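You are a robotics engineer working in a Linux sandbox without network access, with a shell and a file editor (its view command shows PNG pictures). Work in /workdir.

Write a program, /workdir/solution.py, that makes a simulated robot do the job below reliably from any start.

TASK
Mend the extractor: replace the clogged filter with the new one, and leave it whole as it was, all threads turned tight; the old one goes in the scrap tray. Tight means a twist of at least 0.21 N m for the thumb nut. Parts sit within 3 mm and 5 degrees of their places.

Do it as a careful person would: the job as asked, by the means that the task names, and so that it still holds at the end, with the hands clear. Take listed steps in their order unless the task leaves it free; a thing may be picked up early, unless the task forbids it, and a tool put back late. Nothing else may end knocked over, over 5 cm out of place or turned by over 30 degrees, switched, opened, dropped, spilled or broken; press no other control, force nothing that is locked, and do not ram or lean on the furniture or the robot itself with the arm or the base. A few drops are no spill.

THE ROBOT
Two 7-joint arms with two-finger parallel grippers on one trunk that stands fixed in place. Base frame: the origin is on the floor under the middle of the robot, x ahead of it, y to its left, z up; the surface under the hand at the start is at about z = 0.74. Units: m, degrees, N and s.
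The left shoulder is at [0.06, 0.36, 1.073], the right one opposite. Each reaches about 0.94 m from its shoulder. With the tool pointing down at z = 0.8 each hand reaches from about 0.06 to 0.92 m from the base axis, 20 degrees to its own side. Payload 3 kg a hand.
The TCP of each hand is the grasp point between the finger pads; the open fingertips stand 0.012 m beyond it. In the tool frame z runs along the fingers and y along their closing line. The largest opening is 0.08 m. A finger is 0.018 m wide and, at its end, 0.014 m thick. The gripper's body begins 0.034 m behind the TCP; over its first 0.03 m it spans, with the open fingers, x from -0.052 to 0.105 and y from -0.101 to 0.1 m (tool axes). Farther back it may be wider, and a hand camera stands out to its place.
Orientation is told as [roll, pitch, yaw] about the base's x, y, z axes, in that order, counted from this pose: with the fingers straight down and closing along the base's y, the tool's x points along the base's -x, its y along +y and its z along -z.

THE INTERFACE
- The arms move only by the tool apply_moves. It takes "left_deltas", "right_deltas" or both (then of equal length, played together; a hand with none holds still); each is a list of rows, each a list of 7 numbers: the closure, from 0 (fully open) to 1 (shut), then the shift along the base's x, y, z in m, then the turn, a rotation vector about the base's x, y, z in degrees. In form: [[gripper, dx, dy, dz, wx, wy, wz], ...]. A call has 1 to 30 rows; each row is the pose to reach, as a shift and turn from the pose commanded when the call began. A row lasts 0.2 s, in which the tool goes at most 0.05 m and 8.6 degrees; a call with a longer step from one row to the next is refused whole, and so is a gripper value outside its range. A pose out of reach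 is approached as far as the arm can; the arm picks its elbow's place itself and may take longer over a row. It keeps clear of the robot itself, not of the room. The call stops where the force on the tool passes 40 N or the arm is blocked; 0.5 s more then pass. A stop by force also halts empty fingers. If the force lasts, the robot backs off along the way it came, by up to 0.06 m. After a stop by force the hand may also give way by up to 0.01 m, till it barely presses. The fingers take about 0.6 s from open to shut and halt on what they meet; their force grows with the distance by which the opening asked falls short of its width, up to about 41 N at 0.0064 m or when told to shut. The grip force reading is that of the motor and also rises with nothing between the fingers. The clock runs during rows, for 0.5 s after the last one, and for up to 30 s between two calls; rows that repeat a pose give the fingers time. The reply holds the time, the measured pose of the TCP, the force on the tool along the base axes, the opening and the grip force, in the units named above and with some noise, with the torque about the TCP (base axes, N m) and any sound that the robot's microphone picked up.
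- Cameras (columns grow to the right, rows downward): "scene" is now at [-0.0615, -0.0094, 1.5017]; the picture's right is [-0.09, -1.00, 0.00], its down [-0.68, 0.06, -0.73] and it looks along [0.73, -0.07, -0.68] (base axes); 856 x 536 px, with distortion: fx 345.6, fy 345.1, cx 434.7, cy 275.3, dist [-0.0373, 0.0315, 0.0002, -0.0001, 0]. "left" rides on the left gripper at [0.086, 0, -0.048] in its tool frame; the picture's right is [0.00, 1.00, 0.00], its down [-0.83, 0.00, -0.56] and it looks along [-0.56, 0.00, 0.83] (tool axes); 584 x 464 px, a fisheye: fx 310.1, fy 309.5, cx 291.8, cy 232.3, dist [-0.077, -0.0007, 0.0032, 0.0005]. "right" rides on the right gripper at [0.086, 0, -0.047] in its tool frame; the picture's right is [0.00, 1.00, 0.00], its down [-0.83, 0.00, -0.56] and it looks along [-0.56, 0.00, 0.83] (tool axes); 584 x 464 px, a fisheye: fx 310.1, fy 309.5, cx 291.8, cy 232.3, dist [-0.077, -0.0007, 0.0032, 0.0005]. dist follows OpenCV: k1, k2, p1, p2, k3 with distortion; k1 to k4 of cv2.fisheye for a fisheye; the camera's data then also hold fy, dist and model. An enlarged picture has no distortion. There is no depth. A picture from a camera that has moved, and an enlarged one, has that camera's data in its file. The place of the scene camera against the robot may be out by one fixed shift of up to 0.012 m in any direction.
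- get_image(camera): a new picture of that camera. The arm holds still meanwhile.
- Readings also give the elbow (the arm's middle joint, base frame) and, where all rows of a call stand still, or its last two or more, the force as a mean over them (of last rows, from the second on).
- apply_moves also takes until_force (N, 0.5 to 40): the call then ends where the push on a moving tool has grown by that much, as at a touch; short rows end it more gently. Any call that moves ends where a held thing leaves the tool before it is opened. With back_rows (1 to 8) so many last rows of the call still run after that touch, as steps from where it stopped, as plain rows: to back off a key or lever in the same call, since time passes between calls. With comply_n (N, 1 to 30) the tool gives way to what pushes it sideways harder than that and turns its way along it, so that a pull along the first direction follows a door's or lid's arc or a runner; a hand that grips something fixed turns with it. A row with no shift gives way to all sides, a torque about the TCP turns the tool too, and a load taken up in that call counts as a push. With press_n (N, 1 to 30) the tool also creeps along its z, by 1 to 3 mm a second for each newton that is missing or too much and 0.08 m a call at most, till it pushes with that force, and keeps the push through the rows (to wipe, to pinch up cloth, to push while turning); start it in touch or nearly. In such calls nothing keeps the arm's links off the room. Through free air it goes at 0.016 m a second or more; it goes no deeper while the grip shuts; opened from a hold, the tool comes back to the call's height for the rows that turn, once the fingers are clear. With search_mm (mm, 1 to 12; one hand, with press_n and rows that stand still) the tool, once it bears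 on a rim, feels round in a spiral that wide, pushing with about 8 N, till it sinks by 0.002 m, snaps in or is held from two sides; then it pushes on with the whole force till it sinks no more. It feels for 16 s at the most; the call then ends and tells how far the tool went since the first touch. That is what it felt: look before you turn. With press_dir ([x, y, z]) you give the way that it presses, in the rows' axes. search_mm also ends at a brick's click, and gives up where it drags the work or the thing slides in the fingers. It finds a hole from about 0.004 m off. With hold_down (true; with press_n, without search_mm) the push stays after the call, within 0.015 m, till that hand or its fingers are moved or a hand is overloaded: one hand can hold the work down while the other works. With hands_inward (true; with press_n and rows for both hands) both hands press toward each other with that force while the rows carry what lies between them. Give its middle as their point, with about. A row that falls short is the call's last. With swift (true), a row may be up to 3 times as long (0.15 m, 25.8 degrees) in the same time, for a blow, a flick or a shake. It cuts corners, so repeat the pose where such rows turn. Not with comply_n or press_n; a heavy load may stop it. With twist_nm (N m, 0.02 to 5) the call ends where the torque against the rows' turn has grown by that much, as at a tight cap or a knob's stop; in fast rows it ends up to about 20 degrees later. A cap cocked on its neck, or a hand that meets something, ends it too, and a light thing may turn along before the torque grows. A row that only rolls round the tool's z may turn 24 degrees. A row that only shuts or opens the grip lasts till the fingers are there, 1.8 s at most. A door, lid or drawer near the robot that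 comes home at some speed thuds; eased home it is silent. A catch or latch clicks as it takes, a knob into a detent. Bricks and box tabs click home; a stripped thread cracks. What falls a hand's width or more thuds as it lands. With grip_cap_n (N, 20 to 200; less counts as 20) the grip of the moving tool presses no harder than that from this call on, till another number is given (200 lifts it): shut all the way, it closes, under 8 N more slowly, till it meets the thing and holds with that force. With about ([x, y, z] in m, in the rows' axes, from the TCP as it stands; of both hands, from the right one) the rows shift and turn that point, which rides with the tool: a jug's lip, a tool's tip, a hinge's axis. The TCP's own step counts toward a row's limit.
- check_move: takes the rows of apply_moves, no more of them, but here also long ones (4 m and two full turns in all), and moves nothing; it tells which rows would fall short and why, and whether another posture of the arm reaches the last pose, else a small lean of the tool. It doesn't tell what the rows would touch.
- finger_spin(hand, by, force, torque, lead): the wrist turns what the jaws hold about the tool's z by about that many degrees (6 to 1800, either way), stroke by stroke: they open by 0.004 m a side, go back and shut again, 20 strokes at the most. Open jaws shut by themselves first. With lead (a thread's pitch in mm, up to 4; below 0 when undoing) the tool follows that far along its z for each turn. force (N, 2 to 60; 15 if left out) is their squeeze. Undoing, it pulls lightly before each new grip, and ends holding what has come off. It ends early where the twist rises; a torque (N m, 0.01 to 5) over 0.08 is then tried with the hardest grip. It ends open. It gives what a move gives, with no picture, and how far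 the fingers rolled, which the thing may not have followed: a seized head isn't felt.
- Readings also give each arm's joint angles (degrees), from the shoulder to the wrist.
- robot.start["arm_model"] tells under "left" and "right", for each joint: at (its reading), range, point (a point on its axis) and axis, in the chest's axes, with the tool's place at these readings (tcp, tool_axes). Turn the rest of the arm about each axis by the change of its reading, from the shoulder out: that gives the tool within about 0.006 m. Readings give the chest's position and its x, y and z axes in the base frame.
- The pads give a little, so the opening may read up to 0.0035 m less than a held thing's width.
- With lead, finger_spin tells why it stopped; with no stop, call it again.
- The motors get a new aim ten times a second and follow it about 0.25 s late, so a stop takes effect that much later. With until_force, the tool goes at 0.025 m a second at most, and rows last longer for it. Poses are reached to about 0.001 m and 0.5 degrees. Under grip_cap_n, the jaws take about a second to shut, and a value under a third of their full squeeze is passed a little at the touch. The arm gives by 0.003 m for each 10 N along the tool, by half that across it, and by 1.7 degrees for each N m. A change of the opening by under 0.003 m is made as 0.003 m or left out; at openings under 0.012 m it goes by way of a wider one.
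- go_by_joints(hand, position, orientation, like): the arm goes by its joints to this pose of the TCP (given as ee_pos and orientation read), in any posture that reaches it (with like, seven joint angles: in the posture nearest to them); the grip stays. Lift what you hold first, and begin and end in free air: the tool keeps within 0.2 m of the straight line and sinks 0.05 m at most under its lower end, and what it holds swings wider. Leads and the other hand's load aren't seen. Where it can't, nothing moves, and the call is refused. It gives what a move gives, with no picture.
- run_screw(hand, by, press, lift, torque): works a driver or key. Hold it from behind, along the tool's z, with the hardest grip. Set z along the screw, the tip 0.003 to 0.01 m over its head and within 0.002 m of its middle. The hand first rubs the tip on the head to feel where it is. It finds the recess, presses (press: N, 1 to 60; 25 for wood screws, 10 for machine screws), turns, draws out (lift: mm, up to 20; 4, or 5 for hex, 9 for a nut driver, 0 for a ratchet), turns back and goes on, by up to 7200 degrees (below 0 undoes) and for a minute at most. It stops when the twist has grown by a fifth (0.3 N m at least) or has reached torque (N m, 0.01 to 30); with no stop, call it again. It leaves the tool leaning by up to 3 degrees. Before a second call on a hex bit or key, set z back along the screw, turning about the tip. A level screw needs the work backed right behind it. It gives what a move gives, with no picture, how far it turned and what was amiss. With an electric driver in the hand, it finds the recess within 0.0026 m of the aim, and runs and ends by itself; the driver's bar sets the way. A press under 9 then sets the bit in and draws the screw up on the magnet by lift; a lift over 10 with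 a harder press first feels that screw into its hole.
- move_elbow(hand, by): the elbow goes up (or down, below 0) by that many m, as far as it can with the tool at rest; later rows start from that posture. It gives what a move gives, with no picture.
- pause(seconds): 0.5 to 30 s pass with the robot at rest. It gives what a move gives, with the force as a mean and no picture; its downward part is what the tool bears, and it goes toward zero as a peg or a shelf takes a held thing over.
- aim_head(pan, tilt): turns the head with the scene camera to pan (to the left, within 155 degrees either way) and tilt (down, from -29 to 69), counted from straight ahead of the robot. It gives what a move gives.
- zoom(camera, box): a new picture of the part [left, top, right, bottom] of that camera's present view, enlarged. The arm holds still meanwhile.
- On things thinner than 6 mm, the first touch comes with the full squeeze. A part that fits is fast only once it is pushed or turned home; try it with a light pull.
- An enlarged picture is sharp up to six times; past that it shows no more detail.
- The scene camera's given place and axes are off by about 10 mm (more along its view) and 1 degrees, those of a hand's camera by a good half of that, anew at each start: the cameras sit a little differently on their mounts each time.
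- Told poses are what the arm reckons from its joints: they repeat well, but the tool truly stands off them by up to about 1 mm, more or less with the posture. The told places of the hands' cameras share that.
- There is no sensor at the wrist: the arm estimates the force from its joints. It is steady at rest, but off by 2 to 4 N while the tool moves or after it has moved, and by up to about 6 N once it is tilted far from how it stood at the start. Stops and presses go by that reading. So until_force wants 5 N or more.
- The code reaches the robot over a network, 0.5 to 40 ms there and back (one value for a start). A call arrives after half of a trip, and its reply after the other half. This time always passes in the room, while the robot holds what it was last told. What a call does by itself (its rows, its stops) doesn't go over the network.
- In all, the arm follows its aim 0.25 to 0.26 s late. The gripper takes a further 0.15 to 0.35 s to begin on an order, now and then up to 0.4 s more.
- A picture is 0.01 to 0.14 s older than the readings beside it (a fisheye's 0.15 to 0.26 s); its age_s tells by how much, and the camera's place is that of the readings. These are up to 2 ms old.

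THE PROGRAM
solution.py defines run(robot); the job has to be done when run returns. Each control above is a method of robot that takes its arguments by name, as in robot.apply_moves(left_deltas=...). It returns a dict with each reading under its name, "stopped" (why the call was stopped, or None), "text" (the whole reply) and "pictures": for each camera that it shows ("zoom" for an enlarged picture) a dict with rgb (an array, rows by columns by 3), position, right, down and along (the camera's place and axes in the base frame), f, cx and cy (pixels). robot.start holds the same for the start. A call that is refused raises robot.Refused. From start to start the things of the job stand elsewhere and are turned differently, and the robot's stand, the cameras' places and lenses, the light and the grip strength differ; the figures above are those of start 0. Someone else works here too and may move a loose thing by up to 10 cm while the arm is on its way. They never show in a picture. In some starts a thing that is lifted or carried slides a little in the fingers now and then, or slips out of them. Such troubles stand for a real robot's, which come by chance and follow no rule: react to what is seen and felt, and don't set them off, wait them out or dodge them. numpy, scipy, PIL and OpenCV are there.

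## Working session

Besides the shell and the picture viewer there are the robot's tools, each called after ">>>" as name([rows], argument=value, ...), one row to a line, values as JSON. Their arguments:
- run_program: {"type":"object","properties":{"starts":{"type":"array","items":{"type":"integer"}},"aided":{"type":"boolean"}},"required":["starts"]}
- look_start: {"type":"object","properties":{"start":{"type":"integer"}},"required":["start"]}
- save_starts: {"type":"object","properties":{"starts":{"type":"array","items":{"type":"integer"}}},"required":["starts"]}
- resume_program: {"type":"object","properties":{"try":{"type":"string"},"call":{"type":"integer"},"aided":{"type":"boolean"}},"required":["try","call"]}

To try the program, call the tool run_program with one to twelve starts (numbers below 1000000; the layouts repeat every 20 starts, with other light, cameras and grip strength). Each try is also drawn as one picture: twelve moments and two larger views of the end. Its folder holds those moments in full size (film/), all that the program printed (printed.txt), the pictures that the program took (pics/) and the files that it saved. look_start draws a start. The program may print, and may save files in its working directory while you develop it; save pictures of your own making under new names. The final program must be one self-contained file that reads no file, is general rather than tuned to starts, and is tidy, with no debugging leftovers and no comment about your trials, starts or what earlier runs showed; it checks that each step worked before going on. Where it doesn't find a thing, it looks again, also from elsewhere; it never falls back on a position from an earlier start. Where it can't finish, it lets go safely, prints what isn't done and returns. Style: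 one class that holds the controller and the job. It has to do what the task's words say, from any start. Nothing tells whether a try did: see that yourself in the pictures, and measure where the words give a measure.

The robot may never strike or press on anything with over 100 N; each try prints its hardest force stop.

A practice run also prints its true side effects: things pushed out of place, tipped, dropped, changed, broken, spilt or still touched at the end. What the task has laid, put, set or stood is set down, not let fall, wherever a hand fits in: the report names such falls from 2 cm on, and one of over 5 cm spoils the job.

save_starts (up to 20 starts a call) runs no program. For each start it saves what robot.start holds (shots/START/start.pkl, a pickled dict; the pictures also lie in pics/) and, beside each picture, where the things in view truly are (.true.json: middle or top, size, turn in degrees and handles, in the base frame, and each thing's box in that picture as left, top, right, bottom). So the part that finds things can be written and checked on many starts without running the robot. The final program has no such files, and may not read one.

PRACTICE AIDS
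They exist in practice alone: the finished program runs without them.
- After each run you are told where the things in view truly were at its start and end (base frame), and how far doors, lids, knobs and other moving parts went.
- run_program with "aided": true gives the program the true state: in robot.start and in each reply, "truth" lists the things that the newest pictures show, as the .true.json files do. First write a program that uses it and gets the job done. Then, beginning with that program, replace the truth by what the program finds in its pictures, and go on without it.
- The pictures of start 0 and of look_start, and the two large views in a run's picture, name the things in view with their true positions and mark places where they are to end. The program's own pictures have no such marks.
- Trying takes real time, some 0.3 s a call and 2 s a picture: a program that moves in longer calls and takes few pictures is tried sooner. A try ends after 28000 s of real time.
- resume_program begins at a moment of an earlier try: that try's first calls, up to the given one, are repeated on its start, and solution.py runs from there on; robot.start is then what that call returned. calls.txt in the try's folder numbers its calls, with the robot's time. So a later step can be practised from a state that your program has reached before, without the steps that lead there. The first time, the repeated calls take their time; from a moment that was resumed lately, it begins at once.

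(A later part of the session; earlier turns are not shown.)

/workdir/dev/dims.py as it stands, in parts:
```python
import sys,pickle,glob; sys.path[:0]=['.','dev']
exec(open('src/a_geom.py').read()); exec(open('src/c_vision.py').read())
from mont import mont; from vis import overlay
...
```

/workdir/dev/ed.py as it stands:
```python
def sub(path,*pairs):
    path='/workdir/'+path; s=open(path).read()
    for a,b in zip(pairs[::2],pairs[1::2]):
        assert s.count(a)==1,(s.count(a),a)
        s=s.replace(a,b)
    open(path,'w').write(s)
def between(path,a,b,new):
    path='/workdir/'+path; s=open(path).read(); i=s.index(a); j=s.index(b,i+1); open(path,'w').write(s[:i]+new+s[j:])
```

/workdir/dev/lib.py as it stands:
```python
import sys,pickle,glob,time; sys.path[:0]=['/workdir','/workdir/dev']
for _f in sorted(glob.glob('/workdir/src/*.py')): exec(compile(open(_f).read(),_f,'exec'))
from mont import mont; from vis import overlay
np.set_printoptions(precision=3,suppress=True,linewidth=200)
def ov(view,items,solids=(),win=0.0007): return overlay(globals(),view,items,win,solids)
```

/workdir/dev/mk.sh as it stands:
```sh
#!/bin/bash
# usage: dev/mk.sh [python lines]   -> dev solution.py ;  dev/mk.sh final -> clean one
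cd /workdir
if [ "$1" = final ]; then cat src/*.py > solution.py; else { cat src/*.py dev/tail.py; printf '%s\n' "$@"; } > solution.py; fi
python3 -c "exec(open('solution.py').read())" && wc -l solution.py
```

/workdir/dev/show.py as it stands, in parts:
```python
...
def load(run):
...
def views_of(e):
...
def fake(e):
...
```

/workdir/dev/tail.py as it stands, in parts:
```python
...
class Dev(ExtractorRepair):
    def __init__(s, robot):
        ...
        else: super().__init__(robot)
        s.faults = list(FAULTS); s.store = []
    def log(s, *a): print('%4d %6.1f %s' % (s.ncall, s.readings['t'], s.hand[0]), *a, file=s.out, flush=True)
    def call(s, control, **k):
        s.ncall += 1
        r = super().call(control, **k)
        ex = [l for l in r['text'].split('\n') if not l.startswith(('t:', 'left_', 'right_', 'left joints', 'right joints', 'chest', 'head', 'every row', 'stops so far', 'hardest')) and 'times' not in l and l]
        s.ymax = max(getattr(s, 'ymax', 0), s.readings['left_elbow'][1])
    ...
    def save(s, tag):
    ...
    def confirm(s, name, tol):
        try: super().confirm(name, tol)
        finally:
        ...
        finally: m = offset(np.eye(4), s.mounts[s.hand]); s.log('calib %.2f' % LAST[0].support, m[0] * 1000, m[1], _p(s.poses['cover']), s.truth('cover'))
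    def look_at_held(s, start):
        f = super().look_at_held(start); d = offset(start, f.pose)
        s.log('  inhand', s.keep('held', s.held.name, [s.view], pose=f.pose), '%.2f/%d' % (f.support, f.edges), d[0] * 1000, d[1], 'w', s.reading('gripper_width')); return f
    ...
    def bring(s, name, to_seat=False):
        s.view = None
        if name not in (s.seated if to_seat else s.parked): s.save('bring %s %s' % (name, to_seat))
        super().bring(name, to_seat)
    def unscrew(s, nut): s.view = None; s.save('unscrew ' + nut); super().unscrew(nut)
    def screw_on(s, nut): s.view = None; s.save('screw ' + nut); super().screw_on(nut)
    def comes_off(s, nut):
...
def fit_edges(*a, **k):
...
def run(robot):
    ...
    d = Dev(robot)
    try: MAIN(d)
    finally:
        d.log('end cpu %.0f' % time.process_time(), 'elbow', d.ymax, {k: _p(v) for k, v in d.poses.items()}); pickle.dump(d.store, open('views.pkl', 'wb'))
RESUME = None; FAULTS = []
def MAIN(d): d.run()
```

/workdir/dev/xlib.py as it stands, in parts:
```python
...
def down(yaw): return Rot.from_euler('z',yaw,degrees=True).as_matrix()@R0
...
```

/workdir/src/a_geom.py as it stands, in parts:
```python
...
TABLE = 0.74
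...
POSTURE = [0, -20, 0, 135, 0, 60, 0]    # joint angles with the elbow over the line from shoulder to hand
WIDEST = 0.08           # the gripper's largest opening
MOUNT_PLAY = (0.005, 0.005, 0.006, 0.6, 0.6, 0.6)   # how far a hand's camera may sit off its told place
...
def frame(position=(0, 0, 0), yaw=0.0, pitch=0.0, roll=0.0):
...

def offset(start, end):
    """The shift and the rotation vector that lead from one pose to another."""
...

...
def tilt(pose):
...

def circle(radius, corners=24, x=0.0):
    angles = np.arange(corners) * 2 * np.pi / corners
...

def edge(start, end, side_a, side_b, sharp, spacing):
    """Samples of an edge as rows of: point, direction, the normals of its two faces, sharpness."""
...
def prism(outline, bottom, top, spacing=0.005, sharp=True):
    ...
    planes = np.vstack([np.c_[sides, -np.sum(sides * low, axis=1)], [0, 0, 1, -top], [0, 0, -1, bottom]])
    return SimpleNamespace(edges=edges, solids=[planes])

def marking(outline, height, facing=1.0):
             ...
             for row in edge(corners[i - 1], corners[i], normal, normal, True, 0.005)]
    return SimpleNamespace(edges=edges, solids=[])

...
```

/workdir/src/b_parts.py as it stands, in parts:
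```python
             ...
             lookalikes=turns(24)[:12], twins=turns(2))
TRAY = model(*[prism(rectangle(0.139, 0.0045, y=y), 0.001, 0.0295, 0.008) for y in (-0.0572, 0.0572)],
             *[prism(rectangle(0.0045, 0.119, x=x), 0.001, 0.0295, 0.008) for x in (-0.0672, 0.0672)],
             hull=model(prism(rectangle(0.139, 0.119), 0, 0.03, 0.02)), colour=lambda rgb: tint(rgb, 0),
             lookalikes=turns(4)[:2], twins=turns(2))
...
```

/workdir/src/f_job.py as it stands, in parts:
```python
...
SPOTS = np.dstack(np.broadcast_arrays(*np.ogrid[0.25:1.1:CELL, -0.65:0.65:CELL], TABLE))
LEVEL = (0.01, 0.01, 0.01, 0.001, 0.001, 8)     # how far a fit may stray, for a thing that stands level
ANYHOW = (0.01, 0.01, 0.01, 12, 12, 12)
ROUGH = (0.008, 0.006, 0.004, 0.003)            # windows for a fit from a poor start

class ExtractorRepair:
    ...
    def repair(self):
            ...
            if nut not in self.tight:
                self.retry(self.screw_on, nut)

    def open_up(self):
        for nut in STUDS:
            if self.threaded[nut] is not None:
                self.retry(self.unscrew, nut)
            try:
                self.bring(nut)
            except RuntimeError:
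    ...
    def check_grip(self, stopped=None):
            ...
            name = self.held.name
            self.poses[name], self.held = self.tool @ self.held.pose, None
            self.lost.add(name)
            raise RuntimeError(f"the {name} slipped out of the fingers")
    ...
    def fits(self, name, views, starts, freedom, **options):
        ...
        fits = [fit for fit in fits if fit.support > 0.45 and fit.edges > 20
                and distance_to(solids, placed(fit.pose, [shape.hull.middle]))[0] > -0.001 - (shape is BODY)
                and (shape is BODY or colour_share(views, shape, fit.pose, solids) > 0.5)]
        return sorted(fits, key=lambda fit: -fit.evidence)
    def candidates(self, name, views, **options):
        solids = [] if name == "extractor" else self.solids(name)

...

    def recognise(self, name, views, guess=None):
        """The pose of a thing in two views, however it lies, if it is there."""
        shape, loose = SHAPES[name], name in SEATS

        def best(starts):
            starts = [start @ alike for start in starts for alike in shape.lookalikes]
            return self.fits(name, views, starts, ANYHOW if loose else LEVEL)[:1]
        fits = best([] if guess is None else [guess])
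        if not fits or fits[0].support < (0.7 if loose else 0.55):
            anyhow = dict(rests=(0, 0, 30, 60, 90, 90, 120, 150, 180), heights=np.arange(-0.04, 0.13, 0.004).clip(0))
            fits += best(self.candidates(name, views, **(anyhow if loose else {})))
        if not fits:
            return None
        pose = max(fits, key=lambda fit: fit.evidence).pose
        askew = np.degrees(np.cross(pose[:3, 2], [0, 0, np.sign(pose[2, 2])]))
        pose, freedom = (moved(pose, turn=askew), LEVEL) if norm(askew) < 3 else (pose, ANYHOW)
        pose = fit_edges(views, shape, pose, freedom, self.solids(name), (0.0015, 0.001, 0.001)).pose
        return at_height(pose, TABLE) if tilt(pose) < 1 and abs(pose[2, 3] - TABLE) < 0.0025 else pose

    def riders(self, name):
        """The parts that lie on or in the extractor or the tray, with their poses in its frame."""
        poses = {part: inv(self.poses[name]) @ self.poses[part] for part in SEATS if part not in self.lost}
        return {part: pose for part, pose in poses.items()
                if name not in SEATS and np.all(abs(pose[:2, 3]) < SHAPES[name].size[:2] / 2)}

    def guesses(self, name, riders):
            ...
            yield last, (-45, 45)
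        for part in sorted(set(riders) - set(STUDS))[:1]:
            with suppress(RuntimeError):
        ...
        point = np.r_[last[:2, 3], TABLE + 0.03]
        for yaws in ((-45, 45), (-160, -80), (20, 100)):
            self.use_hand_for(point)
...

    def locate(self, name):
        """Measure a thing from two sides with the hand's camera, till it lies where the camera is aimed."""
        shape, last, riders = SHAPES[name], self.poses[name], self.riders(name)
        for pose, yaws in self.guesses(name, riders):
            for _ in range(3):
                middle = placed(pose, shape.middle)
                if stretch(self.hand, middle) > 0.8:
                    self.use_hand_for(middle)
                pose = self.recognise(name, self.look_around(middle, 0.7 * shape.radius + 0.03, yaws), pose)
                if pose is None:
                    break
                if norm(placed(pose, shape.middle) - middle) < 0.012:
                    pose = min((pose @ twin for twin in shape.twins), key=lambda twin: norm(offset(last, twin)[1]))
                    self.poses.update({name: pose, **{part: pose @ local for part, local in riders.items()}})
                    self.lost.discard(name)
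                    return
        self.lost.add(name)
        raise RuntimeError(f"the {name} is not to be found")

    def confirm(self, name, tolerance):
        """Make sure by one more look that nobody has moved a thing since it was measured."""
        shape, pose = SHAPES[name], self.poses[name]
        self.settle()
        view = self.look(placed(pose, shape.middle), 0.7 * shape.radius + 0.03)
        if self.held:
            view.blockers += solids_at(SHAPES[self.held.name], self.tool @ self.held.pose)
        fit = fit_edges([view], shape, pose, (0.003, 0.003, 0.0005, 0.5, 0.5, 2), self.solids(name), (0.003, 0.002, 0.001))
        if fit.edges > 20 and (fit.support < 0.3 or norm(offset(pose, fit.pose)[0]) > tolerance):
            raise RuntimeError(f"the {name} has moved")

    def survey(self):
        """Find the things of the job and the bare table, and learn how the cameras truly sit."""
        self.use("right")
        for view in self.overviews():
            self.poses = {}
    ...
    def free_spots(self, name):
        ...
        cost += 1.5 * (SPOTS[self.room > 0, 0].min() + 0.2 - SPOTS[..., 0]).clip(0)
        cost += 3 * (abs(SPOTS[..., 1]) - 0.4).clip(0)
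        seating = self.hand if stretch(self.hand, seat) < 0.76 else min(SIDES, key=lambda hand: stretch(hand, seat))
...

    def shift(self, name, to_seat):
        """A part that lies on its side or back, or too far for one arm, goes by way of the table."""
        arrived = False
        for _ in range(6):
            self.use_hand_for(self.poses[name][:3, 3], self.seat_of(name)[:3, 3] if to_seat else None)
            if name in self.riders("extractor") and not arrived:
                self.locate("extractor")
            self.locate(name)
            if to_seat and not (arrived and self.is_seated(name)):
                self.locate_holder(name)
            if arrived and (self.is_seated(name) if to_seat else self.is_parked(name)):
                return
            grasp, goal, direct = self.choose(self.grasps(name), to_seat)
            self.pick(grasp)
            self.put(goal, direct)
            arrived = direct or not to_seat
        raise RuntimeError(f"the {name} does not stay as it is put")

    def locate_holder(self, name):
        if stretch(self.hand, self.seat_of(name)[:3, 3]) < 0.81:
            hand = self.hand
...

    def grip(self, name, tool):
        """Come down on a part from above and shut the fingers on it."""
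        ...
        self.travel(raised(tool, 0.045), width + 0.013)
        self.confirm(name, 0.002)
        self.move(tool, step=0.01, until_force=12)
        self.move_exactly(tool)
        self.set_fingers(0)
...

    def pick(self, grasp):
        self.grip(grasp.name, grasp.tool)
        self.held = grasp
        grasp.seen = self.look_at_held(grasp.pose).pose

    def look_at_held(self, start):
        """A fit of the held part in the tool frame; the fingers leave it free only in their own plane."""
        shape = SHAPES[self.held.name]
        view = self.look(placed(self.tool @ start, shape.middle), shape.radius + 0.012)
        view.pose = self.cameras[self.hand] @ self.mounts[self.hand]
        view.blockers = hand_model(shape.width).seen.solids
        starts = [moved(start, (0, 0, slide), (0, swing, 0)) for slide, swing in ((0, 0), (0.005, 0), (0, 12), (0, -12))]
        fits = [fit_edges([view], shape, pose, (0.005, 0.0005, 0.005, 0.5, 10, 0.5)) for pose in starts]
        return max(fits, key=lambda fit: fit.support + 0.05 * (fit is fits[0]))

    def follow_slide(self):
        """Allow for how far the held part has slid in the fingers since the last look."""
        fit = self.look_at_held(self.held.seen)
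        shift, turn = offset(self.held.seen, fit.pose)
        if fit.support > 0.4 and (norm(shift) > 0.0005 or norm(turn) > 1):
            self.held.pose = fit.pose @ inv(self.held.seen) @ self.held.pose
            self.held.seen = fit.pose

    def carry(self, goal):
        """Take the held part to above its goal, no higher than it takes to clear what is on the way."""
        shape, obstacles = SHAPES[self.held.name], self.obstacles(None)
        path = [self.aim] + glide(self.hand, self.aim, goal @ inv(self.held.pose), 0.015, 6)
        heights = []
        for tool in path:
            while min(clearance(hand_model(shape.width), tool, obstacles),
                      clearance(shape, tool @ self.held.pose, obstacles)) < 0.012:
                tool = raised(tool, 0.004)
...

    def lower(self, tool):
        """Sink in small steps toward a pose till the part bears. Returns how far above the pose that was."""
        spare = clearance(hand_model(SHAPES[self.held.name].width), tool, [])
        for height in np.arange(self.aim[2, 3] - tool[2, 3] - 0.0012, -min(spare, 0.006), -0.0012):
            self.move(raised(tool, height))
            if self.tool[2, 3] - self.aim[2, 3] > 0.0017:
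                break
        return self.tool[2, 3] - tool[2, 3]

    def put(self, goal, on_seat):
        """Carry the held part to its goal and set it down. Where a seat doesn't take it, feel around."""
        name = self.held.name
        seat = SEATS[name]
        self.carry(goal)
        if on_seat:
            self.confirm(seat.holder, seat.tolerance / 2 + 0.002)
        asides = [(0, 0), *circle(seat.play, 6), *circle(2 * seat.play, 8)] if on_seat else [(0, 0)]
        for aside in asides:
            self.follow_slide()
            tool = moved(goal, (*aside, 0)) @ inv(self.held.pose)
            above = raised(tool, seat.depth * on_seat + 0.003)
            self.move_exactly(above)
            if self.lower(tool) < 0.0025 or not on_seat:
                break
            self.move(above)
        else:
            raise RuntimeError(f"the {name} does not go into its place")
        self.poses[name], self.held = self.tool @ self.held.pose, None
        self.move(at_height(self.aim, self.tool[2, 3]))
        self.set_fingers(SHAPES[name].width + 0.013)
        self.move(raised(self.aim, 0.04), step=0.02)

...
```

```bash
cd /workdir && python3 - <<'E'
import sys; sys.path.insert(0,'dev')
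from ed import *
p='src/f_job.py'
sub('src/a_geom.py','''def edge(start''','''def rounded(length, width, radius):
    corners = circle(radius)[1::2]
    return corners + np.sign(corners) * ([length / 2, width / 2] - corners.max(axis=0))


def edge(start''')
between('src/b_parts.py','TRAY = model(','             hull=model(prism(rectangle(0.139','''WALLS = model(*[prism(rectangle(0.125, 0.003, y=y), 0.003, 0.0295) for y in (-0.058, 0.058)],
              *[prism(rectangle(0.003, 0.105, x=x), 0.003, 0.0295) for x in (-0.068, 0.068)])
TRAY = model(Piece(prism(rounded(0.1395, 0.1196, 0.008), 0.003, 0.0296, sharp=False).edges, WALLS.solids),
''')
sub('src/a_geom.py','return SimpleNamespace(edges=edges, solids=[planes])','return Piece(edges, [planes])','return SimpleNamespace(edges=edges, solids=[])','return Piece(edges, [])',
'''def circle(radius''','''Piece = namedtuple("Piece", "edges solids")


def circle(radius''')
sub(p,'''LEVEL = (0.01, 0.01, 0.01, 0.001, 0.001, 8)     # how far a fit may stray, for a thing that stands level
ANYHOW = (0.01, 0.01, 0.01, 12, 12, 12)
''','''ANYHOW = (0.01, 0.01, 0.01, 12, 12, 12)         # how far a fit may stray in each shift and turn
LEVEL = (0.01, 0.01, 0.01, 0, 0, 8)
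STANDING = (0.01, 0.01, 0, 0, 0, 8)
IN_FINGERS = (0.005, 0.0005, 0.005, 0.5, 10, 0.5)
''')
between(p,'    def recognise(','    def riders(','''    def recognise(self, name, views, guess=None):
        """The pose of a thing in two views, if it is there. A loose part may lie any way up."""
        shape, loose = SHAPES[name], name in SEATS

        def best(starts):
            starts = [start if loose else frame((*start[:2, 3], TABLE), heading(start[:3, 0])) for start in starts]
            starts = [start @ alike for start in starts for alike in shape.lookalikes]
            return self.fits(name, views, starts, ANYHOW if loose else STANDING)[:1]
        fits = best([] if guess is None else [guess])
        if not fits or fits[0].support < (0.7 if loose else 0.55):
            anyhow = dict(rests=(0, 0, 30, 60, 90, 90, 120, 150, 180), heights=np.arange(-0.04, 0.13, 0.004).clip(0))
            fits += best(self.candidates(name, views, **(anyhow if loose else {})))
        if not fits:
            return None
        pose, freedom = max(fits, key=lambda fit: fit.evidence).pose, ANYHOW
        askew = np.degrees(np.cross(pose[:3, 2], [0, 0, np.sign(pose[2, 2])]))
        if norm(askew) < 3:
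            pose, freedom = moved(pose, turn=askew), LEVEL if loose else STANDING
        fits = [fit_edges(views, shape, moved(pose, (*aside, 0)), freedom, self.solids(name), (0.0015, 0.001, 0.001))
                for aside in [(0, 0), *circle(0.002, 5)]]
        pose = max(fits, key=lambda fit: fit.evidence).pose
        return at_height(pose, TABLE) if tilt(pose) < 1 and abs(pose[2, 3] - TABLE) < 0.0025 else pose

''')
sub(p,'(-160, -80), (20, 100)','(-130, -50), (20, 100)','if stretch(self.hand, middle) > 0.8:','if stretch(self.hand, middle) > SIGHT:')
sub('src/a_geom.py','WIDEST = 0.08 ','SIGHT = 0.84            # so far from its shoulder a hand still gets a good look at a thing\nWIDEST = 0.08 ')
between(p,'    def confirm(','    def survey(','''    def confirm(self, name, tolerance):
        """Make sure by one more look that nobody has moved a thing. Returns its pose by that look."""
        shape, pose = SHAPES[name], self.poses[name]
        self.settle()
        view = self.look(placed(pose, shape.middle), 0.7 * shape.radius + 0.03)
        if self.held:
            view.blockers += solids_at(SHAPES[self.held.name], self.tool @ self.held.pose)
        fit = fit_edges([view], shape, pose, STANDING, self.solids(name), (0.003, 0.002, 0.001))
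        if fit.edges <= 20:
            return pose
        if fit.support < 0.3 or norm(offset(pose, fit.pose)[0]) > tolerance:
            raise RuntimeError(f"the {name} has moved")
        return fit.pose

''')
sub(p,"cost += 3 * (abs(SPOTS[..., 1]) - 0.4).clip(0)","cost += 4 * (abs(SPOTS[..., 1] - self.poses[\"extractor\"][1, 3]) - 0.23).clip(0)")
between(p,'    def shift(','    def grip(','''    def shift(self, name, to_seat):
        """A part that lies on its side or back, or too far for one arm, goes by way of the table."""
        holder = SEATS[name].holder
        for _ in range(5):
            self.use_hand_for(self.poses[name][:3, 3], self.seat_of(name)[:3, 3] if to_seat else None)
            if name in self.riders("extractor"):
                self.locate("extractor")
            self.locate(name)
            if to_seat and stretch(self.hand, self.poses[holder][:3, 3]) < SIGHT:
                self.locate(holder)
            grasp, goal, direct = self.choose(self.grasps(name), to_seat)
            self.pick(grasp)
            self.put(goal, direct)
            if direct == to_seat:
                self.locate(name)
                if self.is_seated(name) if to_seat else self.is_parked(name):
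                    return
        raise RuntimeError(f"the {name} does not stay as it is put")

''')
sub(p,'''        self.confirm(name, 0.002)
        self.move(tool, step=0.01, until_force=12)
''','''        self.confirm(name, 0.0025)
        self.move(raised(tool, 0.002), step=0.01, until_force=12)
''')
between(p,'    def pick(','    def carry(','''    def pick(self, grasp):
        self.grip(grasp.name, grasp.tool)
        self.held = grasp
        grasp.seen = self.look_at_held(grasp.pose, 0.5)

    def look_at_held(self, start, support):
        """A fit of the held part in the tool frame. If it has less support than this near the start, search."""
        shape = SHAPES[self.held.name]
        view = self.look(placed(self.tool @ start, shape.middle), shape.radius + 0.015)
        view.pose = self.cameras[self.hand] @ self.mounts[self.hand]
        view.blockers = hand_model(shape.width).seen.solids
        fits = [fit_edges([view], shape, start, IN_FINGERS)]
        if fits[0].support < support:
            slides = product((0, -0.006, 0.006), (0, 0.004, 0.009, 0.014, 0.019), (0, -12, 12, -28, 28))
            fits += [fit_edges([view], shape, frame((x, 0, z), pitch=swing) @ start, IN_FINGERS) for x, z, swing in slides]
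        return max(fits, key=lambda fit: fit.evidence + 0.05 * fit.edges * (fit is fits[0]))

    def follow_slide(self):
        """Allow for how far the held part has slid in the fingers since the last look."""
        before = self.held.seen
        fit = self.look_at_held(before.pose, before.support - 0.08)
        shift, turn = offset(before.pose, fit.pose)
        if fit.support < 0.45:
            raise RuntimeError(f"the {self.held.name} is not to be seen in the fingers")
        if norm(shift) > 0.0005 or norm(turn) > 1:
            self.held.pose, self.held.seen = fit.pose @ inv(before.pose) @ self.held.pose, fit

''')
sub(p,'''"""Take the held part to above its goal, no higher than it takes to clear what is on the way."""''','''"""Take the held part to above its goal: low, but so that it clears everything even if it slides down."""''',
'''            while min(clearance(hand_model(shape.width), tool, obstacles),
                      clearance(shape, tool @ self.held.pose, obstacles)) < 0.012:''','''            while min(clearance(hand_model(shape.width), tool, obstacles),
                      clearance(shape, raised(tool, -0.02) @ self.held.pose, obstacles)) < 0.012:''')
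between(p,'    def lower(','        self.poses[name], self.held = self.tool @ self.held.pose, None\n        self.move(at','''    def lower(self, tool):
        """Sink in small steps toward a pose till the part bears. Returns how far above the pose that was."""
        spare = clearance(hand_model(SHAPES[self.held.name].width), tool, [])
        for height in np.arange(self.aim[2, 3] - tool[2, 3] - 0.0012, -min(spare, 0.006), -0.0012):
            self.move(raised(tool, height))
            if self.tool[2, 3] - self.aim[2, 3] > (0.0017 if self.reading("wrist_force")[2] > 4.5 else 0.003):
                break
        return self.tool[2, 3] - tool[2, 3]

    def put(self, goal, on_seat):
        """Carry the held part to its goal and set it down. Where a seat doesn't take it, feel around."""
        name = self.held.name
        seat, asides = SEATS[name], [(0, 0)]
        self.carry(goal)
        if on_seat:
            seen = self.confirm(seat.holder, seat.tolerance / 2 + 0.002) @ seat.pose
            goal = moved(goal, offset(self.seat_of(name), seen)[0] / 2)
            asides += [*circle(seat.play, 6), *circle(2 * seat.play, 8)]
        for aside in asides:
            self.follow_slide()
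            tool = moved(goal, (*aside, 0)) @ inv(self.held.pose)
            above = raised(tool, seat.depth * on_seat + 0.003)
            if self.aim[2, 3] > above[2, 3] + 0.005:
                self.move(at_height(above, self.aim[2, 3]), above, step=0.01, until_force=10)
            self.move_exactly(above)
            if self.lower(tool) < min(0.8 * seat.tolerance, 0.012) or not on_seat:
                break
            self.move(above)
        else:
            raise RuntimeError(f"the {name} does not go into its place")
''')
sub(p,'''                self.retry(self.screw_on, nut)
''','''                self.retry(self.screw_on, nut)
        self.use_hand_for(self.poses["old filter"][:3, 3])
        for name in ("scrap tray", "old filter"):
            self.locate(name)
        if not self.is_seated("old filter"):
            self.seated.discard("old filter")
            self.bring("old filter", to_seat=True)
''')
sub('dev/tail.py','try: super().confirm(name, tol)','try: return super().confirm(name, tol)','def look_at_held(s, start):\n        f = super().look_at_held(start)','def look_at_held(s, start, sup):\n        f = super().look_at_held(start, sup)')
E
cat > dev/t2.py <<'E'
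# offline regression of recognise / in-hand on stored views
import sys,re; sys.path.insert(0,'dev')
from show import *
names=sys.argv[1].split(',')
for run in sys.argv[2:]:
    S=load(run+'/'); L=open('runs/%s/trace.txt'%run).read().split('\n'); out=[]
    for n,e in S.items():
        if e['kind']!='recog' or not any(k in e['name'] for k in names) or e['guess'] is None: continue
        i=[i for i,l in enumerate(L) if ' #%d '%n in l][0]; m=re.search(r'err \[(.*?)\]',L[i+1])
        c=fake(e); vs=views_of(e); p=c.recognise(e['name'],vs,e['guess'])
        if p is None: out.append('#%d None'%n); continue
        sup=fit_edges(vs,SHAPES[e['name']],p,LEVEL,c.solids(e['name']),()).support
        if m and e['pose'] is not None:
            old=np.array(m.group(1).split(),float); new=old+1000*(placed(p,SHAPES[e['name']].middle)-placed(e['pose'],SHAPES[e['name']].middle))
            out.append('#%d %.2f %.1f>%.1f'%(n,sup,norm(old[:2]),norm(new[:2])))
        else: out.append('#%d %.2f'%(n,sup))
        if len(out)>=12: break
    print(run,', '.join(out))
E
python3 dev/t2.py tray 020_start20{0,2,6} 020_start211;  python3 dev/t2.py extractor 020_start20{0,2,5} 020_start213; python3 dev/t2.py filter 020_start20{0,2,5} 020_start213
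```

```text
020_start200 #38 0.96 1.5>1.3
020_start202 #34 0.98 0.7>1.1, #43 0.88, #44 0.93 2.2>0.6
020_start206 #34 0.94 3.3>1.0, #55 0.94 0.5>0.8, #61 None, #63 None, #67 None, #68 None, #69 None, #70 None, #71 None, #72 None, #75 None, #79 None, #80 None, #81 None, #82 None, #83 None, #84 None, #87 None, #91 None, #92 None, #93 None, #94 None, #95 None, #96 None, #99 None, #103 None, #104 None, #105 None, #106 None, #107 None, #108 None, #111 None, #115 None, #116 None, #117 None, #118 None, #119 None, #120 None, #123 None, #127 None, #128 None, #129 None, #130 None, #131 None, #132 None, #135 None, #139 None, #140 None, #141 None, #142 None, #143 None, #144 None, #147 None, #151 None, #152 None, #153 None, #154 None, #155 None, #156 None, #159 None, #163 None, #164 None, #165 None, #166 None, #167 None, #168 None, #171 None, #175 None, #176 None, #177 None, #178 None, #179 None, #180 None, #183 None, #187 None, #188 None, #189 None, #190 None, #191 None, #194 None, #198 None, #199 None, #200 None, #201 None, #202 None, #203 None, #206 None, #210 None, #211 None, #212 None, #213 None, #214 None, #215 None, #218 None, #222 None, #223 None, #224 None, #225 None, #226 None, #227 None, #230 None, #234 None, #235 None, #236 None, #237 None, #238 None, #239 None, #242 None, #246 None, #247 None, #248 None, #249 None, #250 None, #251 None, #254 None, #258 None, #259 None, #260 None, #261 None, #262 None, #263 None
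020_start211 #38 0.96 1.1>0.8, #44 None, #46 None, #50 None, #51 None, #52 None, #53 None, #54 None, #55 None, #58 None, #62 None, #63 None, #64 None, #65 None, #66 None, #67 None, #70 None, #74 None, #75 None, #76 None, #77 None, #78 None, #79 None, #82 None, #86 None, #87 None, #88 None, #89 None, #90 None, #91 None, #94 None, #98 None, #99 None, #100 None, #101 None, #102 None, #103 None, #106 None, #110 None, #111 None, #112 None, #113 None, #114 None, #115 None, #118 None, #122 None, #123 None, #124 None, #125 None, #126 None, #127 None, #130 None, #134 None, #135 None, #136 None, #137 None, #138 None, #139 None, #142 None, #146 None, #147 None, #148 None, #149 None, #150 None, #151 None, #154 None, #158 None, #159 None, #160 None, #161 None, #162 None, #163 None, #166 None, #170 None, #171 None, #172 None, #173 None, #174 None, #175 None, #178 None, #182 None, #183 None, #184 None, #185 None, #186 None, #187 None, #190 None, #194 None, #195 None, #196 None, #197 None, #198 None, #199 None, #202 None, #206 None, #207 None, #208 None, #209 None, #210 None, #211 None, #214 None, #218 None, #219 None, #220 None, #221 None, #222 None, #223 None, #226 None, #230 None, #231 None, #232 None, #233 None, #234 None, #235 None, #238 None, #242 None, #243 None, #244 None, #245 None, #246 None, #247 None, #250 None, #254 None, #255 None, #256 None, #257 None, #258 None, #259 None
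020_start200 #8 0.72 0.9>0.7, #11 0.70 0.4>0.7, #17 0.64 0.5>0.8, #20 0.64 0.7>0.5, #26 0.69 0.8>0.9, #32 0.74 1.0>1.0, #45 0.83 0.9>0.9, #52 0.77 1.0>1.0, #59 0.66 0.8>0.9, #66 0.69 1.1>1.1, #78 0.69 1.1>1.3, #82 0.64 0.6>1.0
020_start202 #8 0.73 0.5>0.8, #11 0.71 0.7>1.6, #17 0.70 1.0>1.0, #20 0.70 0.5>0.5, #26 0.75 0.6>0.6, #32 0.76 0.6>0.6, #39 0.84 0.5>0.5, #51 0.85 0.5>0.5, #54 0.84 0.3>0.3, #61 0.76 0.6>0.6, #68 0.72 0.4>0.5, #77 0.77 1.0>0.9
020_start205 #8 0.73 0.9>0.6, #11 0.71 0.9>0.7, #17 0.72 0.8>0.8, #20 0.62 4.0>0.1, #26 0.53 0.4>1.1, #32 0.78 1.1>1.1, #42 0.86 0.4>0.4, #49 0.80 0.4>0.4, #56 0.70 0.6>0.5, #65 0.76 0.4>0.4, #71 0.68 0.4>0.2, #75 0.67 0.9>0.5
020_start213 #8 0.62 0.6>1.1, #11 0.59 0.8>1.5, #17 0.68 0.7>0.4, #20 0.62 0.8>0.8, #26 0.64 0.7>0.6, #32 0.77 0.4>0.5, #41 0.84 0.4>0.6, #48 0.77 0.5>0.5, #55 0.75 0.5>0.4, #60 0.72 0.6>0.6, #63 0.71 0.5>0.5, #70 0.65 0.6>1.0
020_start200 #33 0.90 0.9>1.0, #37 0.85 0.7>0.8, #43 0.78 1.6>1.3, #44 0.88 0.9>0.9, #50 0.86 0.9>0.9
020_start202 #33 0.85 1.2>1.2, #40 None, #42 0.87 1.4>1.4, #49 0.82 0.8>0.9, #50 0.84 2.0>0.8, #53 0.86 0.5>0.5, #59 0.92 1.1>0.9
020_start205 #33 0.85 0.6>0.6, #39 0.78 0.7>0.8, #40 0.86, #41 0.87 0.9>0.9, #47 0.88 0.2>0.2
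020_start213 #33 0.88 0.6>1.0, #39 0.80 0.3>0.4, #40 0.85 0.3>0.3, #46 0.88 0.5>0.5
```

```bash
cd /workdir && python3 - <<'E'
import sys; sys.path.insert(0,'dev')
from ed import *
p='src/f_job.py'
sub(p,'''                and distance_to(solids, placed(fit.pose, [shape.hull.middle]))[0] > -0.001 - (shape is BODY)
''','''                and (name not in SEATS or distance_to(solids, placed(fit.pose, shape.hull.middle)) > -0.001)
''','solids = [] if name == "extractor" else self.solids(name)','solids = self.solids(name) if name in SEATS else []')
sub('dev/t2.py',"if p is None: out.append('#%d None'%n); continue","if len(out)>=12: break\n        if p is None: out.append('#%d None'%n); continue")
E
python3 dev/t2.py tray 020_start206; python3 dev/show.py 3 0.8 020_start205:26 020_start213:11 020_start200:59
```

```text
020_start206 #34 0.94 3.3>1.0, #55 0.94 0.5>0.8, #61 0.92, #63 0.89, #67 0.95, #68 0.97, #69 0.94, #70 0.93, #71 0.76, #72 0.97, #75 0.91, #79 0.94
```

View /workdir/pics/m1.png

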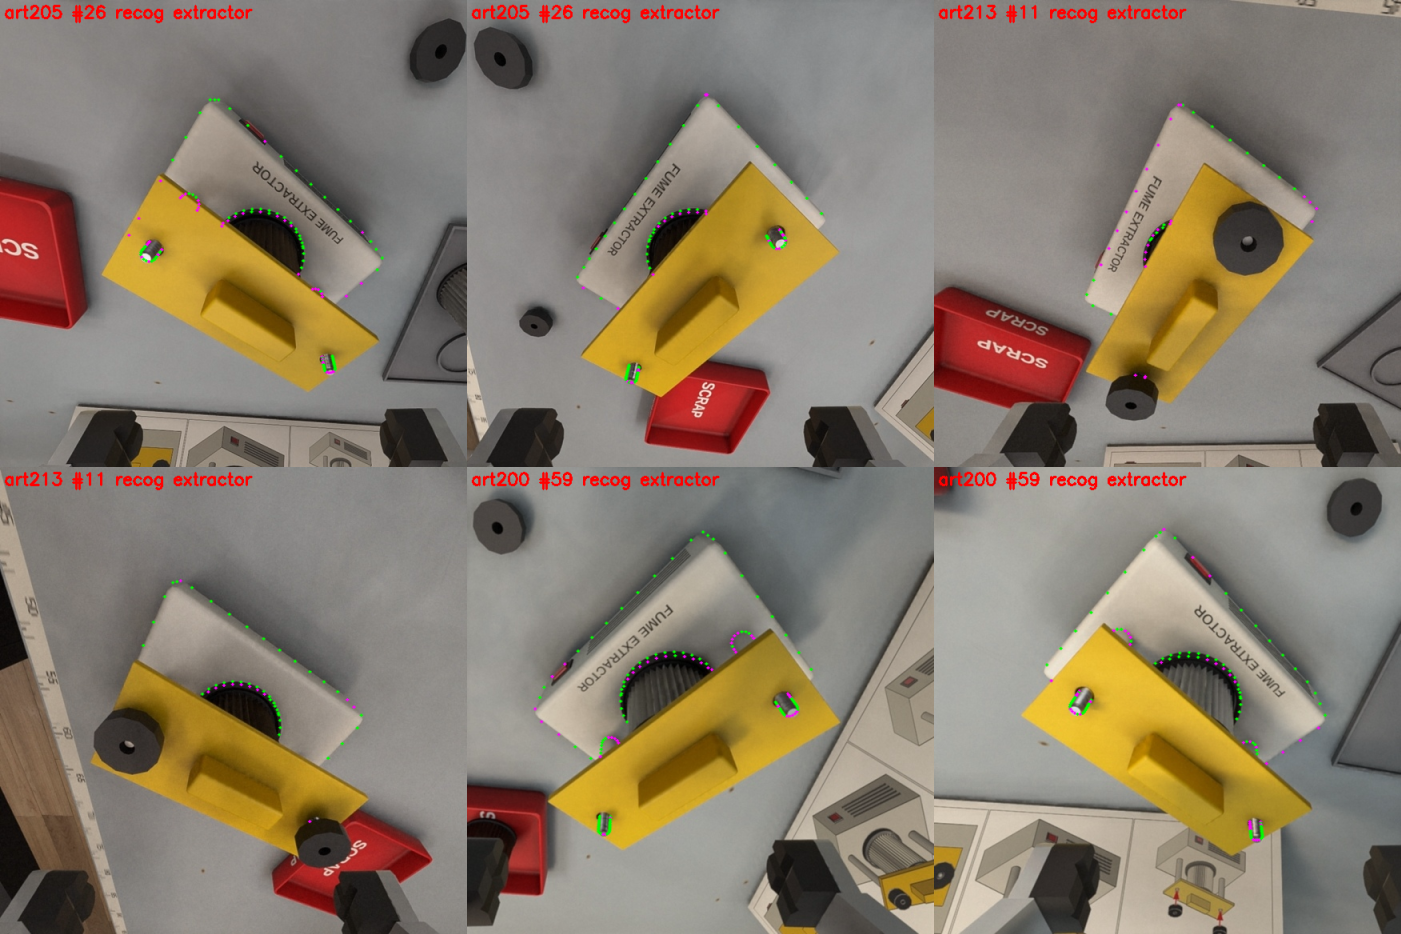

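```bash
cd /workdir && python3 - <<'E'
import sys; sys.path.insert(0,'dev')
from ed import *
p='src/f_job.py'
sub('src/a_geom.py','def offset(start','''def standing(pose):
    return frame((*pose[:2, 3], TABLE), heading(pose[:3, 0]))


def offset(start''')
sub(p,'''            starts = [start if loose else frame((*start[:2, 3], TABLE), heading(start[:3, 0])) for start in starts]
            starts = [start @ alike for start in starts for alike in shape.lookalikes]
''','''            starts = [(start if loose else standing(start)) @ alike for start in starts for alike in shape.lookalikes]
''')
sub(p,'    def riders(','''    def recognise_covered(self, name, views, guess):
        """The extractor's pose by the cover, which hides most of it, and then by what shows of itself."""
        cover = self.recognise("cover", views, guess @ ASSEMBLY["cover"])
        if cover is None or abs(cover[2, 3] - self.seat_of("cover")[2, 3]) > 0.004:
            return self.recognise(name, views, guess)
        return fit_edges(views, BODY, standing(cover), STANDING, self.solids(name), (0.002, 0.0015, 0.001, 0.001)).pose

    def riders(''')
sub(p,'for part in sorted(set(riders) - set(STUDS))[:1]:','for part in set(riders) & {"old filter", "new filter"}:')
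between(p,'    def locate(self','    def confirm(','''    def locate(self, name):
        """Measure a thing from two sides with the hand's camera, till it lies where the camera is aimed."""
        shape, last, riders = SHAPES[name], self.poses[name], self.riders(name)
        recognise = self.recognise_covered if "cover" in riders and self.is_seated("cover") else self.recognise

        def assume(pose):
            pose = min((pose @ twin for twin in shape.twins), key=lambda twin: norm(offset(last, twin)[1]))
            self.poses.update({name: pose, **{part: pose @ local for part, local in riders.items()}})
        for guess, yaws in self.guesses(name, riders):
            for _ in range(3):
                middle = placed(guess, shape.middle)
                if stretch(self.hand, middle) > SIGHT:
                    self.use_hand_for(middle)
                guess = recognise(name, self.look_around(middle, 0.7 * shape.radius + 0.03, yaws), guess)
                if guess is None:
                    break
                assume(guess)
                if norm(placed(guess, shape.middle) - middle) < 0.012:
                    self.lost.discard(name)
                    return
            assume(last)
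        self.lost.add(name)
        raise RuntimeError(f"the {name} is not to be found")

''')
sub('dev/t2.py',"p=c.recognise(e['name']","p=(c.recognise_covered if e['name']=='extractor' and c.is_seated('cover') else c.recognise)(e['name']")
E
python3 dev/t2.py extractor 020_start20{0,2,5} 020_start213
cat > dev/t3.py <<'E'
import sys,re; sys.path.insert(0,'dev')
from show import *
S=load('020_start202/')
e=S[38]; c=fake(e); v=views_of(e)[0]; c.look=lambda *a:v; c.hand='left'; c.cameras={'left':v.pose.copy()}; c.mounts={'left':np.eye(4)}; ExtractorRepair.tool=np.eye(4)
t=time.time(); f=c.look_at_held(S[36]['pose'],0.62); print(f.support,f.edges,offset(S[36]['pose'],f.pose),time.time()-t)
E
python3 dev/t3.py; grep -h inhand runs/020*/trace.txt runs/016*/trace.txt | awk '{print $6}' | sort | head -12 | tr '\n' ' '
```

```text
020_start200 #8 0.71 0.9>1.0, #11 0.69 0.4>0.7, #17 0.64 0.5>0.8, #20 0.64 0.7>0.6, #26 0.69 0.8>0.8, #32 0.74 1.0>1.0, #45 0.83 0.9>0.9, #52 0.77 1.0>1.0, #59 0.66 0.8>0.9, #66 0.69 1.1>1.1, #78 0.68 1.1>1.2, #82 0.64 0.6>1.0
020_start202 #8 0.74 0.5>1.0, #11 0.70 0.7>1.0, #17 0.71 1.0>1.0, #20 0.69 0.5>0.6, #26 0.75 0.6>0.6, #32 0.76 0.6>0.6, #39 0.84 0.5>0.5, #51 0.85 0.5>0.5, #54 0.84 0.3>0.3, #61 0.76 0.6>0.6, #68 0.74 0.4>0.5, #77 0.73 1.0>1.1
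020_start205 #8 0.70 0.9>0.7, #11 0.69 0.9>0.7, #17 0.72 0.8>0.8, #20 0.62 4.0>0.1, #26 0.66 0.4>0.4, #32 0.78 1.1>1.1, #42 0.86 0.4>0.4, #49 0.80 0.4>0.4, #56 0.69 0.6>0.5, #65 0.76 0.4>0.2, #71 0.66 0.4>0.3, #75 0.64 0.9>0.7
020_start213 #8 0.61 0.6>1.1, #11 0.54 0.8>1.8, #17 0.68 0.7>1.2, #20 0.63 0.8>0.7, #26 0.63 0.7>0.6, #32 0.77 0.4>0.5, #41 0.84 0.4>0.6, #48 0.77 0.5>0.5, #55 0.75 0.5>0.4, #60 0.72 0.6>0.6, #63 0.71 0.5>0.5, #70 0.65 0.6>0.7
0.4457831325301205 162 (array([ 0.028, -0.   , -0.002]), array([-0.108, 31.676,  0.027])) 0.5127477645874023
0.34/174 0.53/174 0.61/174 0.64/174 0.65/169 0.67/175 0.70/174 0.70/174 0.70/174 0.71/174 0.71/174 0.71/178 
```

```bash
cd /workdir && python3 - <<'E'
import sys; sys.path.insert(0,'dev')
from ed import *
p='src/f_job.py'
sub(p,'if fit.support < 0.45:\n            raise RuntimeError(f"the {self.held.name}','if fit.support < 0.7 * before.support:\n            raise RuntimeError(f"the {self.held.name}')
sub('dev/tail.py',"s.faults = list(FAULTS); s.store = []","s.faults = list(FAULTS); s.store = []; s.dice = np.random.default_rng(int(abs(sum(robot.start['left_ee_pos'])) * 1e4) + SEED)",
"s.save('bring %s %s' % (name, to_seat))\n","""
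            s.save('bring %s %s' % (name, to_seat))
            if DROPS and s.dice.random() < DROPS: s.faults = [(name, s.dice.uniform(0.02, 1), 0)]
""","RESUME = None; FAULTS = []","RESUME = None; FAULTS = []; DROPS = 0; SEED = 0; LIMIT = 2600",
"        s.ncall += 1\n        r = super().call","        s.ncall += 1\n        if s.readings['t'] > LIMIT: raise SystemExit\n        r = super().call",
"    try: MAIN(d)\n","    try: MAIN(d)\n    except SystemExit: print('limit')\n")
E
dev/mk.sh "DROPS=0.6"
```

```text
1404 solution.py
```

>>> run_program(starts=[207,208,209,210], aided=true)

```text
start 207: the program ran to its end; ended at 2179 s after 1718 calls; force stops 1, the hardest at 40 N; side effects: none; picture: runs/021_start207/film.png
truly, at the start (base frame, m): fume extractor middle [0.562, 0.086, 0.802], turned -111.0 degrees; new filter middle [0.554, 0.249, 0.775], turned -34.0 degrees; filter cover middle [0.562, 0.086, 0.86], turned -111.0 degrees; thumb nut middle [0.582, 0.138, 0.861], turned -111.0 degrees; thumb nut middle [0.543, 0.035, 0.861], turned -111.0 degrees; clogged filter middle [0.562, 0.086, 0.818], turned -111.0 degrees; scrap tray inside top [0.648, -0.195, 0.744], turned -96.0 degrees; spares tray middle [0.59, 0.285, 0.744], turned -90.0 degrees; scrap tray middle [0.648, -0.195, 0.755], turned -96.0 degrees; yellow t-shirt middle [0.749, 0.567, 0.772], its own corners (two of the hem, then the upper outer ends) [[0.744, 0.646, 0.741], [0.753, 0.574, 0.741], [0.651, 0.518, 0.741], [0.826, 0.622, 0.741]], the middle of its top edge [0.727, 0.483, 0.745], 20% lying open
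truly, at the end (base frame, m): fume extractor middle [0.561, 0.086, 0.802], turned -113.0 degrees; new filter middle [0.584, 0.229, 0.775], turned -23.0 degrees; filter cover middle [0.45, -0.179, 0.751], turned -120.0 degrees; thumb nut middle [0.497, -0.086, 0.747], turned -45.0 degrees; thumb nut middle [0.56, -0.065, 0.747], turned -14.0 degrees; clogged filter middle [0.648, -0.194, 0.774], turned -98.0 degrees; scrap tray inside top [0.648, -0.195, 0.744], turned -96.0 degrees
Trying again: the first nut slipped out of the fingers.
Trying again: the cover slipped out of the fingers.
Trying again: the old filter slipped out of the fingers.
Trying again: the new filter slipped out of the fingers.
Trying again: the new filter has moved.
Trying again: stopped in row 12 (left hand): the force on the tool passed its limit at 40 N (the readings are from after the stop).
Trying again: the hand fell short.
Trying again: the hand cannot get at the part.
Setback: the hand fell short.
Trying again: the hand fell short.
Trying again: the hand cannot get at the part.
Trying again: the fingers missed the new filter.
Trying again: the new filter has moved.
Trying again: the new filter is not to be found.
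Setback: the new filter has moved.
Trying again: the new filter has moved.
Trying again: the fingers missed the new filter.
Trying again: the hand cannot get at the part.
Trying again: the new filter has moved.
Trying again: the fingers missed the new filter.
Setback: the new filter has moved.
Not done: the new filter is not in its place; the cover is not in its place; the first nut is not in its place; the second nut is not in its place; the first nut is not tightened; the second nut is not tightened.

start 208: the program ran to its end; ended at 1763 s after 1396 calls; force stops 0; side effects: none; picture: runs/021_start208/film.png
truly, at the start (base frame, m): fume extractor middle [0.652, 0.023, 0.802], turned -85.0 degrees; new filter middle [0.603, 0.168, 0.775], turned -83.0 degrees; filter cover middle [0.652, 0.023, 0.86], turned -85.0 degrees; thumb nut middle [0.647, 0.077, 0.861], turned -85.0 degrees; thumb nut middle [0.657, -0.032, 0.861], turned -85.0 degrees; clogged filter middle [0.652, 0.023, 0.818], turned -85.0 degrees; scrap tray inside top [0.576, -0.278, 0.744], turned -111.0 degrees; spares tray middle [0.603, 0.218, 0.744], turned -78.0 degrees; scrap tray middle [0.576, -0.278, 0.755], turned -111.0 degrees; fume extractor leaflet middle [0.872, -0.036, 0.873], turned -89.0 degrees
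truly, at the end (base frame, m): fume extractor middle [0.648, 0.023, 0.802], turned -82.0 degrees; new filter middle [0.648, 0.022, 0.818], turned -82.0 degrees; filter cover middle [0.648, 0.023, 0.86], turned -82.0 degrees; thumb nut middle [0.64, 0.078, 0.861], turned 29.0 degrees; thumb nut middle [0.656, -0.031, 0.861], turned -56.0 degrees; clogged filter middle [0.576, -0.277, 0.774], turned -84.0 degrees; scrap tray inside top [0.576, -0.278, 0.744], turned -111.0 degrees
Trying again: the second nut slipped out of the fingers.
Trying again: the cover slipped out of the fingers.
Trying again: the old filter slipped out of the fingers.
Trying again: the new filter slipped out of the fingers.
Trying again: the cover slipped out of the fingers.
Trying again: the first nut slipped out of the fingers.
Trying again: the second nut slipped out of the fingers.
The second nut is tight at 0.41 N m.
The first nut is tight at 0.42 N m.
The filter is replaced.

start 209: the program ran to its end; ended at 2436 s after 2096 calls; force stops 2, the hardest at 40 N; side effects: fx nut1 on the floor; picture: runs/021_start209/film.png
truly, at the start (base frame, m): fume extractor middle [0.588, -0.118, 0.802], turned -93.0 degrees; new filter middle [0.659, 0.174, 0.775], turned -60.0 degrees; filter cover middle [0.588, -0.118, 0.86], turned -93.0 degrees; thumb nut middle [0.591, -0.063, 0.861], turned -93.0 degrees; thumb nut middle [0.586, -0.173, 0.861], turned -93.0 degrees; clogged filter middle [0.588, -0.118, 0.818], turned -93.0 degrees; scrap tray inside top [0.701, -0.315, 0.744], turned -69.0 degrees; scrap tray middle [0.701, -0.315, 0.755], turned -69.0 degrees; spares tray middle [0.681, 0.13, 0.744], turned -66.0 degrees
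truly, at the end (base frame, m): fume extractor middle [0.588, -0.109, 0.802], turned -91.0 degrees; new filter middle [0.588, -0.108, 0.818], turned -65.0 degrees; filter cover middle [0.501, 0.255, 0.751], turned -90.0 degrees; thumb nut middle [0.495, 0.059, 0.747], turned 15.0 degrees; thumb nut middle [-0.39, -2.122, 0.007], turned 35.0 degrees; clogged filter middle [0.7, -0.314, 0.774], turned -100.0 degrees; scrap tray inside top [0.701, -0.314, 0.744], turned -69.0 degrees
Trying again: the cover slipped out of the fingers.
Trying again: the first nut slipped out of the fingers.
Trying again: the hand cannot get at the part.
Trying again: the hand cannot get at the part.
Trying again: the hand cannot get at the part.
Trying again: the hand cannot get at the part.
Trying again: the hand cannot get at the part.
Setback: the hand cannot get at the part.
Trying again: the hand cannot get at the part.
Trying again: the second nut has moved.
Trying again: the fingers missed the second nut.
Trying again: the fingers missed the second nut.
Trying again: the second nut slipped out of the fingers.
Trying again: the cover slipped out of the fingers.
Trying again: the second nut slipped out of the fingers.
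Trying again: stopped in row 5 (left hand): the force on the tool changed by as much as was asked.
Trying again: the cover slipped out of the fingers.
Trying again: the first nut has moved.
Trying again: the first nut slipped out of the fingers.
Trying again: the second nut has moved.
Trying again: the fingers missed the second nut.
Trying again: the fingers missed the second nut.
Trying again: the fingers missed the second nut.
Trying again: the second nut has moved.
Setback: stopped in row 6 (left hand): the force on the tool passed its limit at 40 N (the readings are from after the stop).
Trying again: the fingers missed the second nut.
Trying again: the hand cannot get at the part.
Trying again: the second nut has moved.
Trying again: the hand cannot get at the part.
Trying again: the hand cannot get at the part.
Trying again: the hand cannot get at the part.
Trying again: the hand cannot get at the part.
Trying again: the hand cannot get at the part.
Trying again: the hand cannot get at the part.
Trying again: the hand cannot get at the part.
Setback: the hand cannot get at the part.
Not done: the cover is not in its place; the first nut is not in its place; the second nut is not in its place; the first nut is not tightened; the second nut is not tightened.

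start 210: the program ran to its end; ended at 1235 s after 959 calls; force stops 0; side effects: none; picture: runs/021_start210/film.png
truly, at the start (base frame, m): fume extractor middle [0.509, 0.089, 0.802], turned -59.0 degrees; new filter middle [0.562, 0.28, 0.775], turned -79.0 degrees; filter cover middle [0.509, 0.089, 0.86], turned -59.0 degrees; thumb nut middle [0.481, 0.137, 0.861], turned -59.0 degrees; thumb nut middle [0.537, 0.042, 0.861], turned -59.0 degrees; clogged filter middle [0.509, 0.089, 0.818], turned -59.0 degrees; scrap tray inside top [0.632, -0.187, 0.744], turned -95.0 degrees; spares tray middle [0.619, 0.305, 0.744], turned -96.0 degrees; scrap tray middle [0.632, -0.187, 0.755], turned -95.0 degrees
truly, at the end (base frame, m): fume extractor middle [0.508, 0.086, 0.802], turned -61.0 degrees; new filter middle [0.508, 0.087, 0.818], turned -73.0 degrees; filter cover middle [0.217, -0.063, 0.057], turned 152.0 degrees; thumb nut middle [0.601, -0.039, 0.747], turned 15.0 degrees; thumb nut middle [0.52, -0.048, 0.747], turned 8.0 degrees; clogged filter middle [0.632, -0.187, 0.774], turned -60.0 degrees; scrap tray inside top [0.632, -0.187, 0.744], turned -95.0 degrees
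Trying again: the first nut slipped out of the fingers.
Trying again: the cover slipped out of the fingers.
Trying again: the old filter slipped out of the fingers.
Trying again: the cover slipped out of the fingers.
Trying again: the hand cannot get at the part.
Trying again: the hand cannot get at the part.
Trying again: the hand cannot get at the part.
Trying again: the hand cannot get at the part.
Setback: the hand cannot get at the part.
Trying again: the hand cannot get at the part.
Trying again: the hand cannot get at the part.
Trying again: the hand cannot get at the part.
Trying again: the hand cannot get at the part.
Trying again: the hand cannot get at the part.
Setback: the hand cannot get at the part.
Trying again: the hand cannot get at the part.
Trying again: the hand cannot get at the part.
Trying again: the hand cannot get at the part.
Trying again: the hand cannot get at the part.
Trying again: the hand cannot get at the part.
Setback: the hand cannot get at the part.
Not done: the cover is not in its place; the first nut is not in its place; the second nut is not in its place; the first nut is not tightened; the second nut is not tightened.
```

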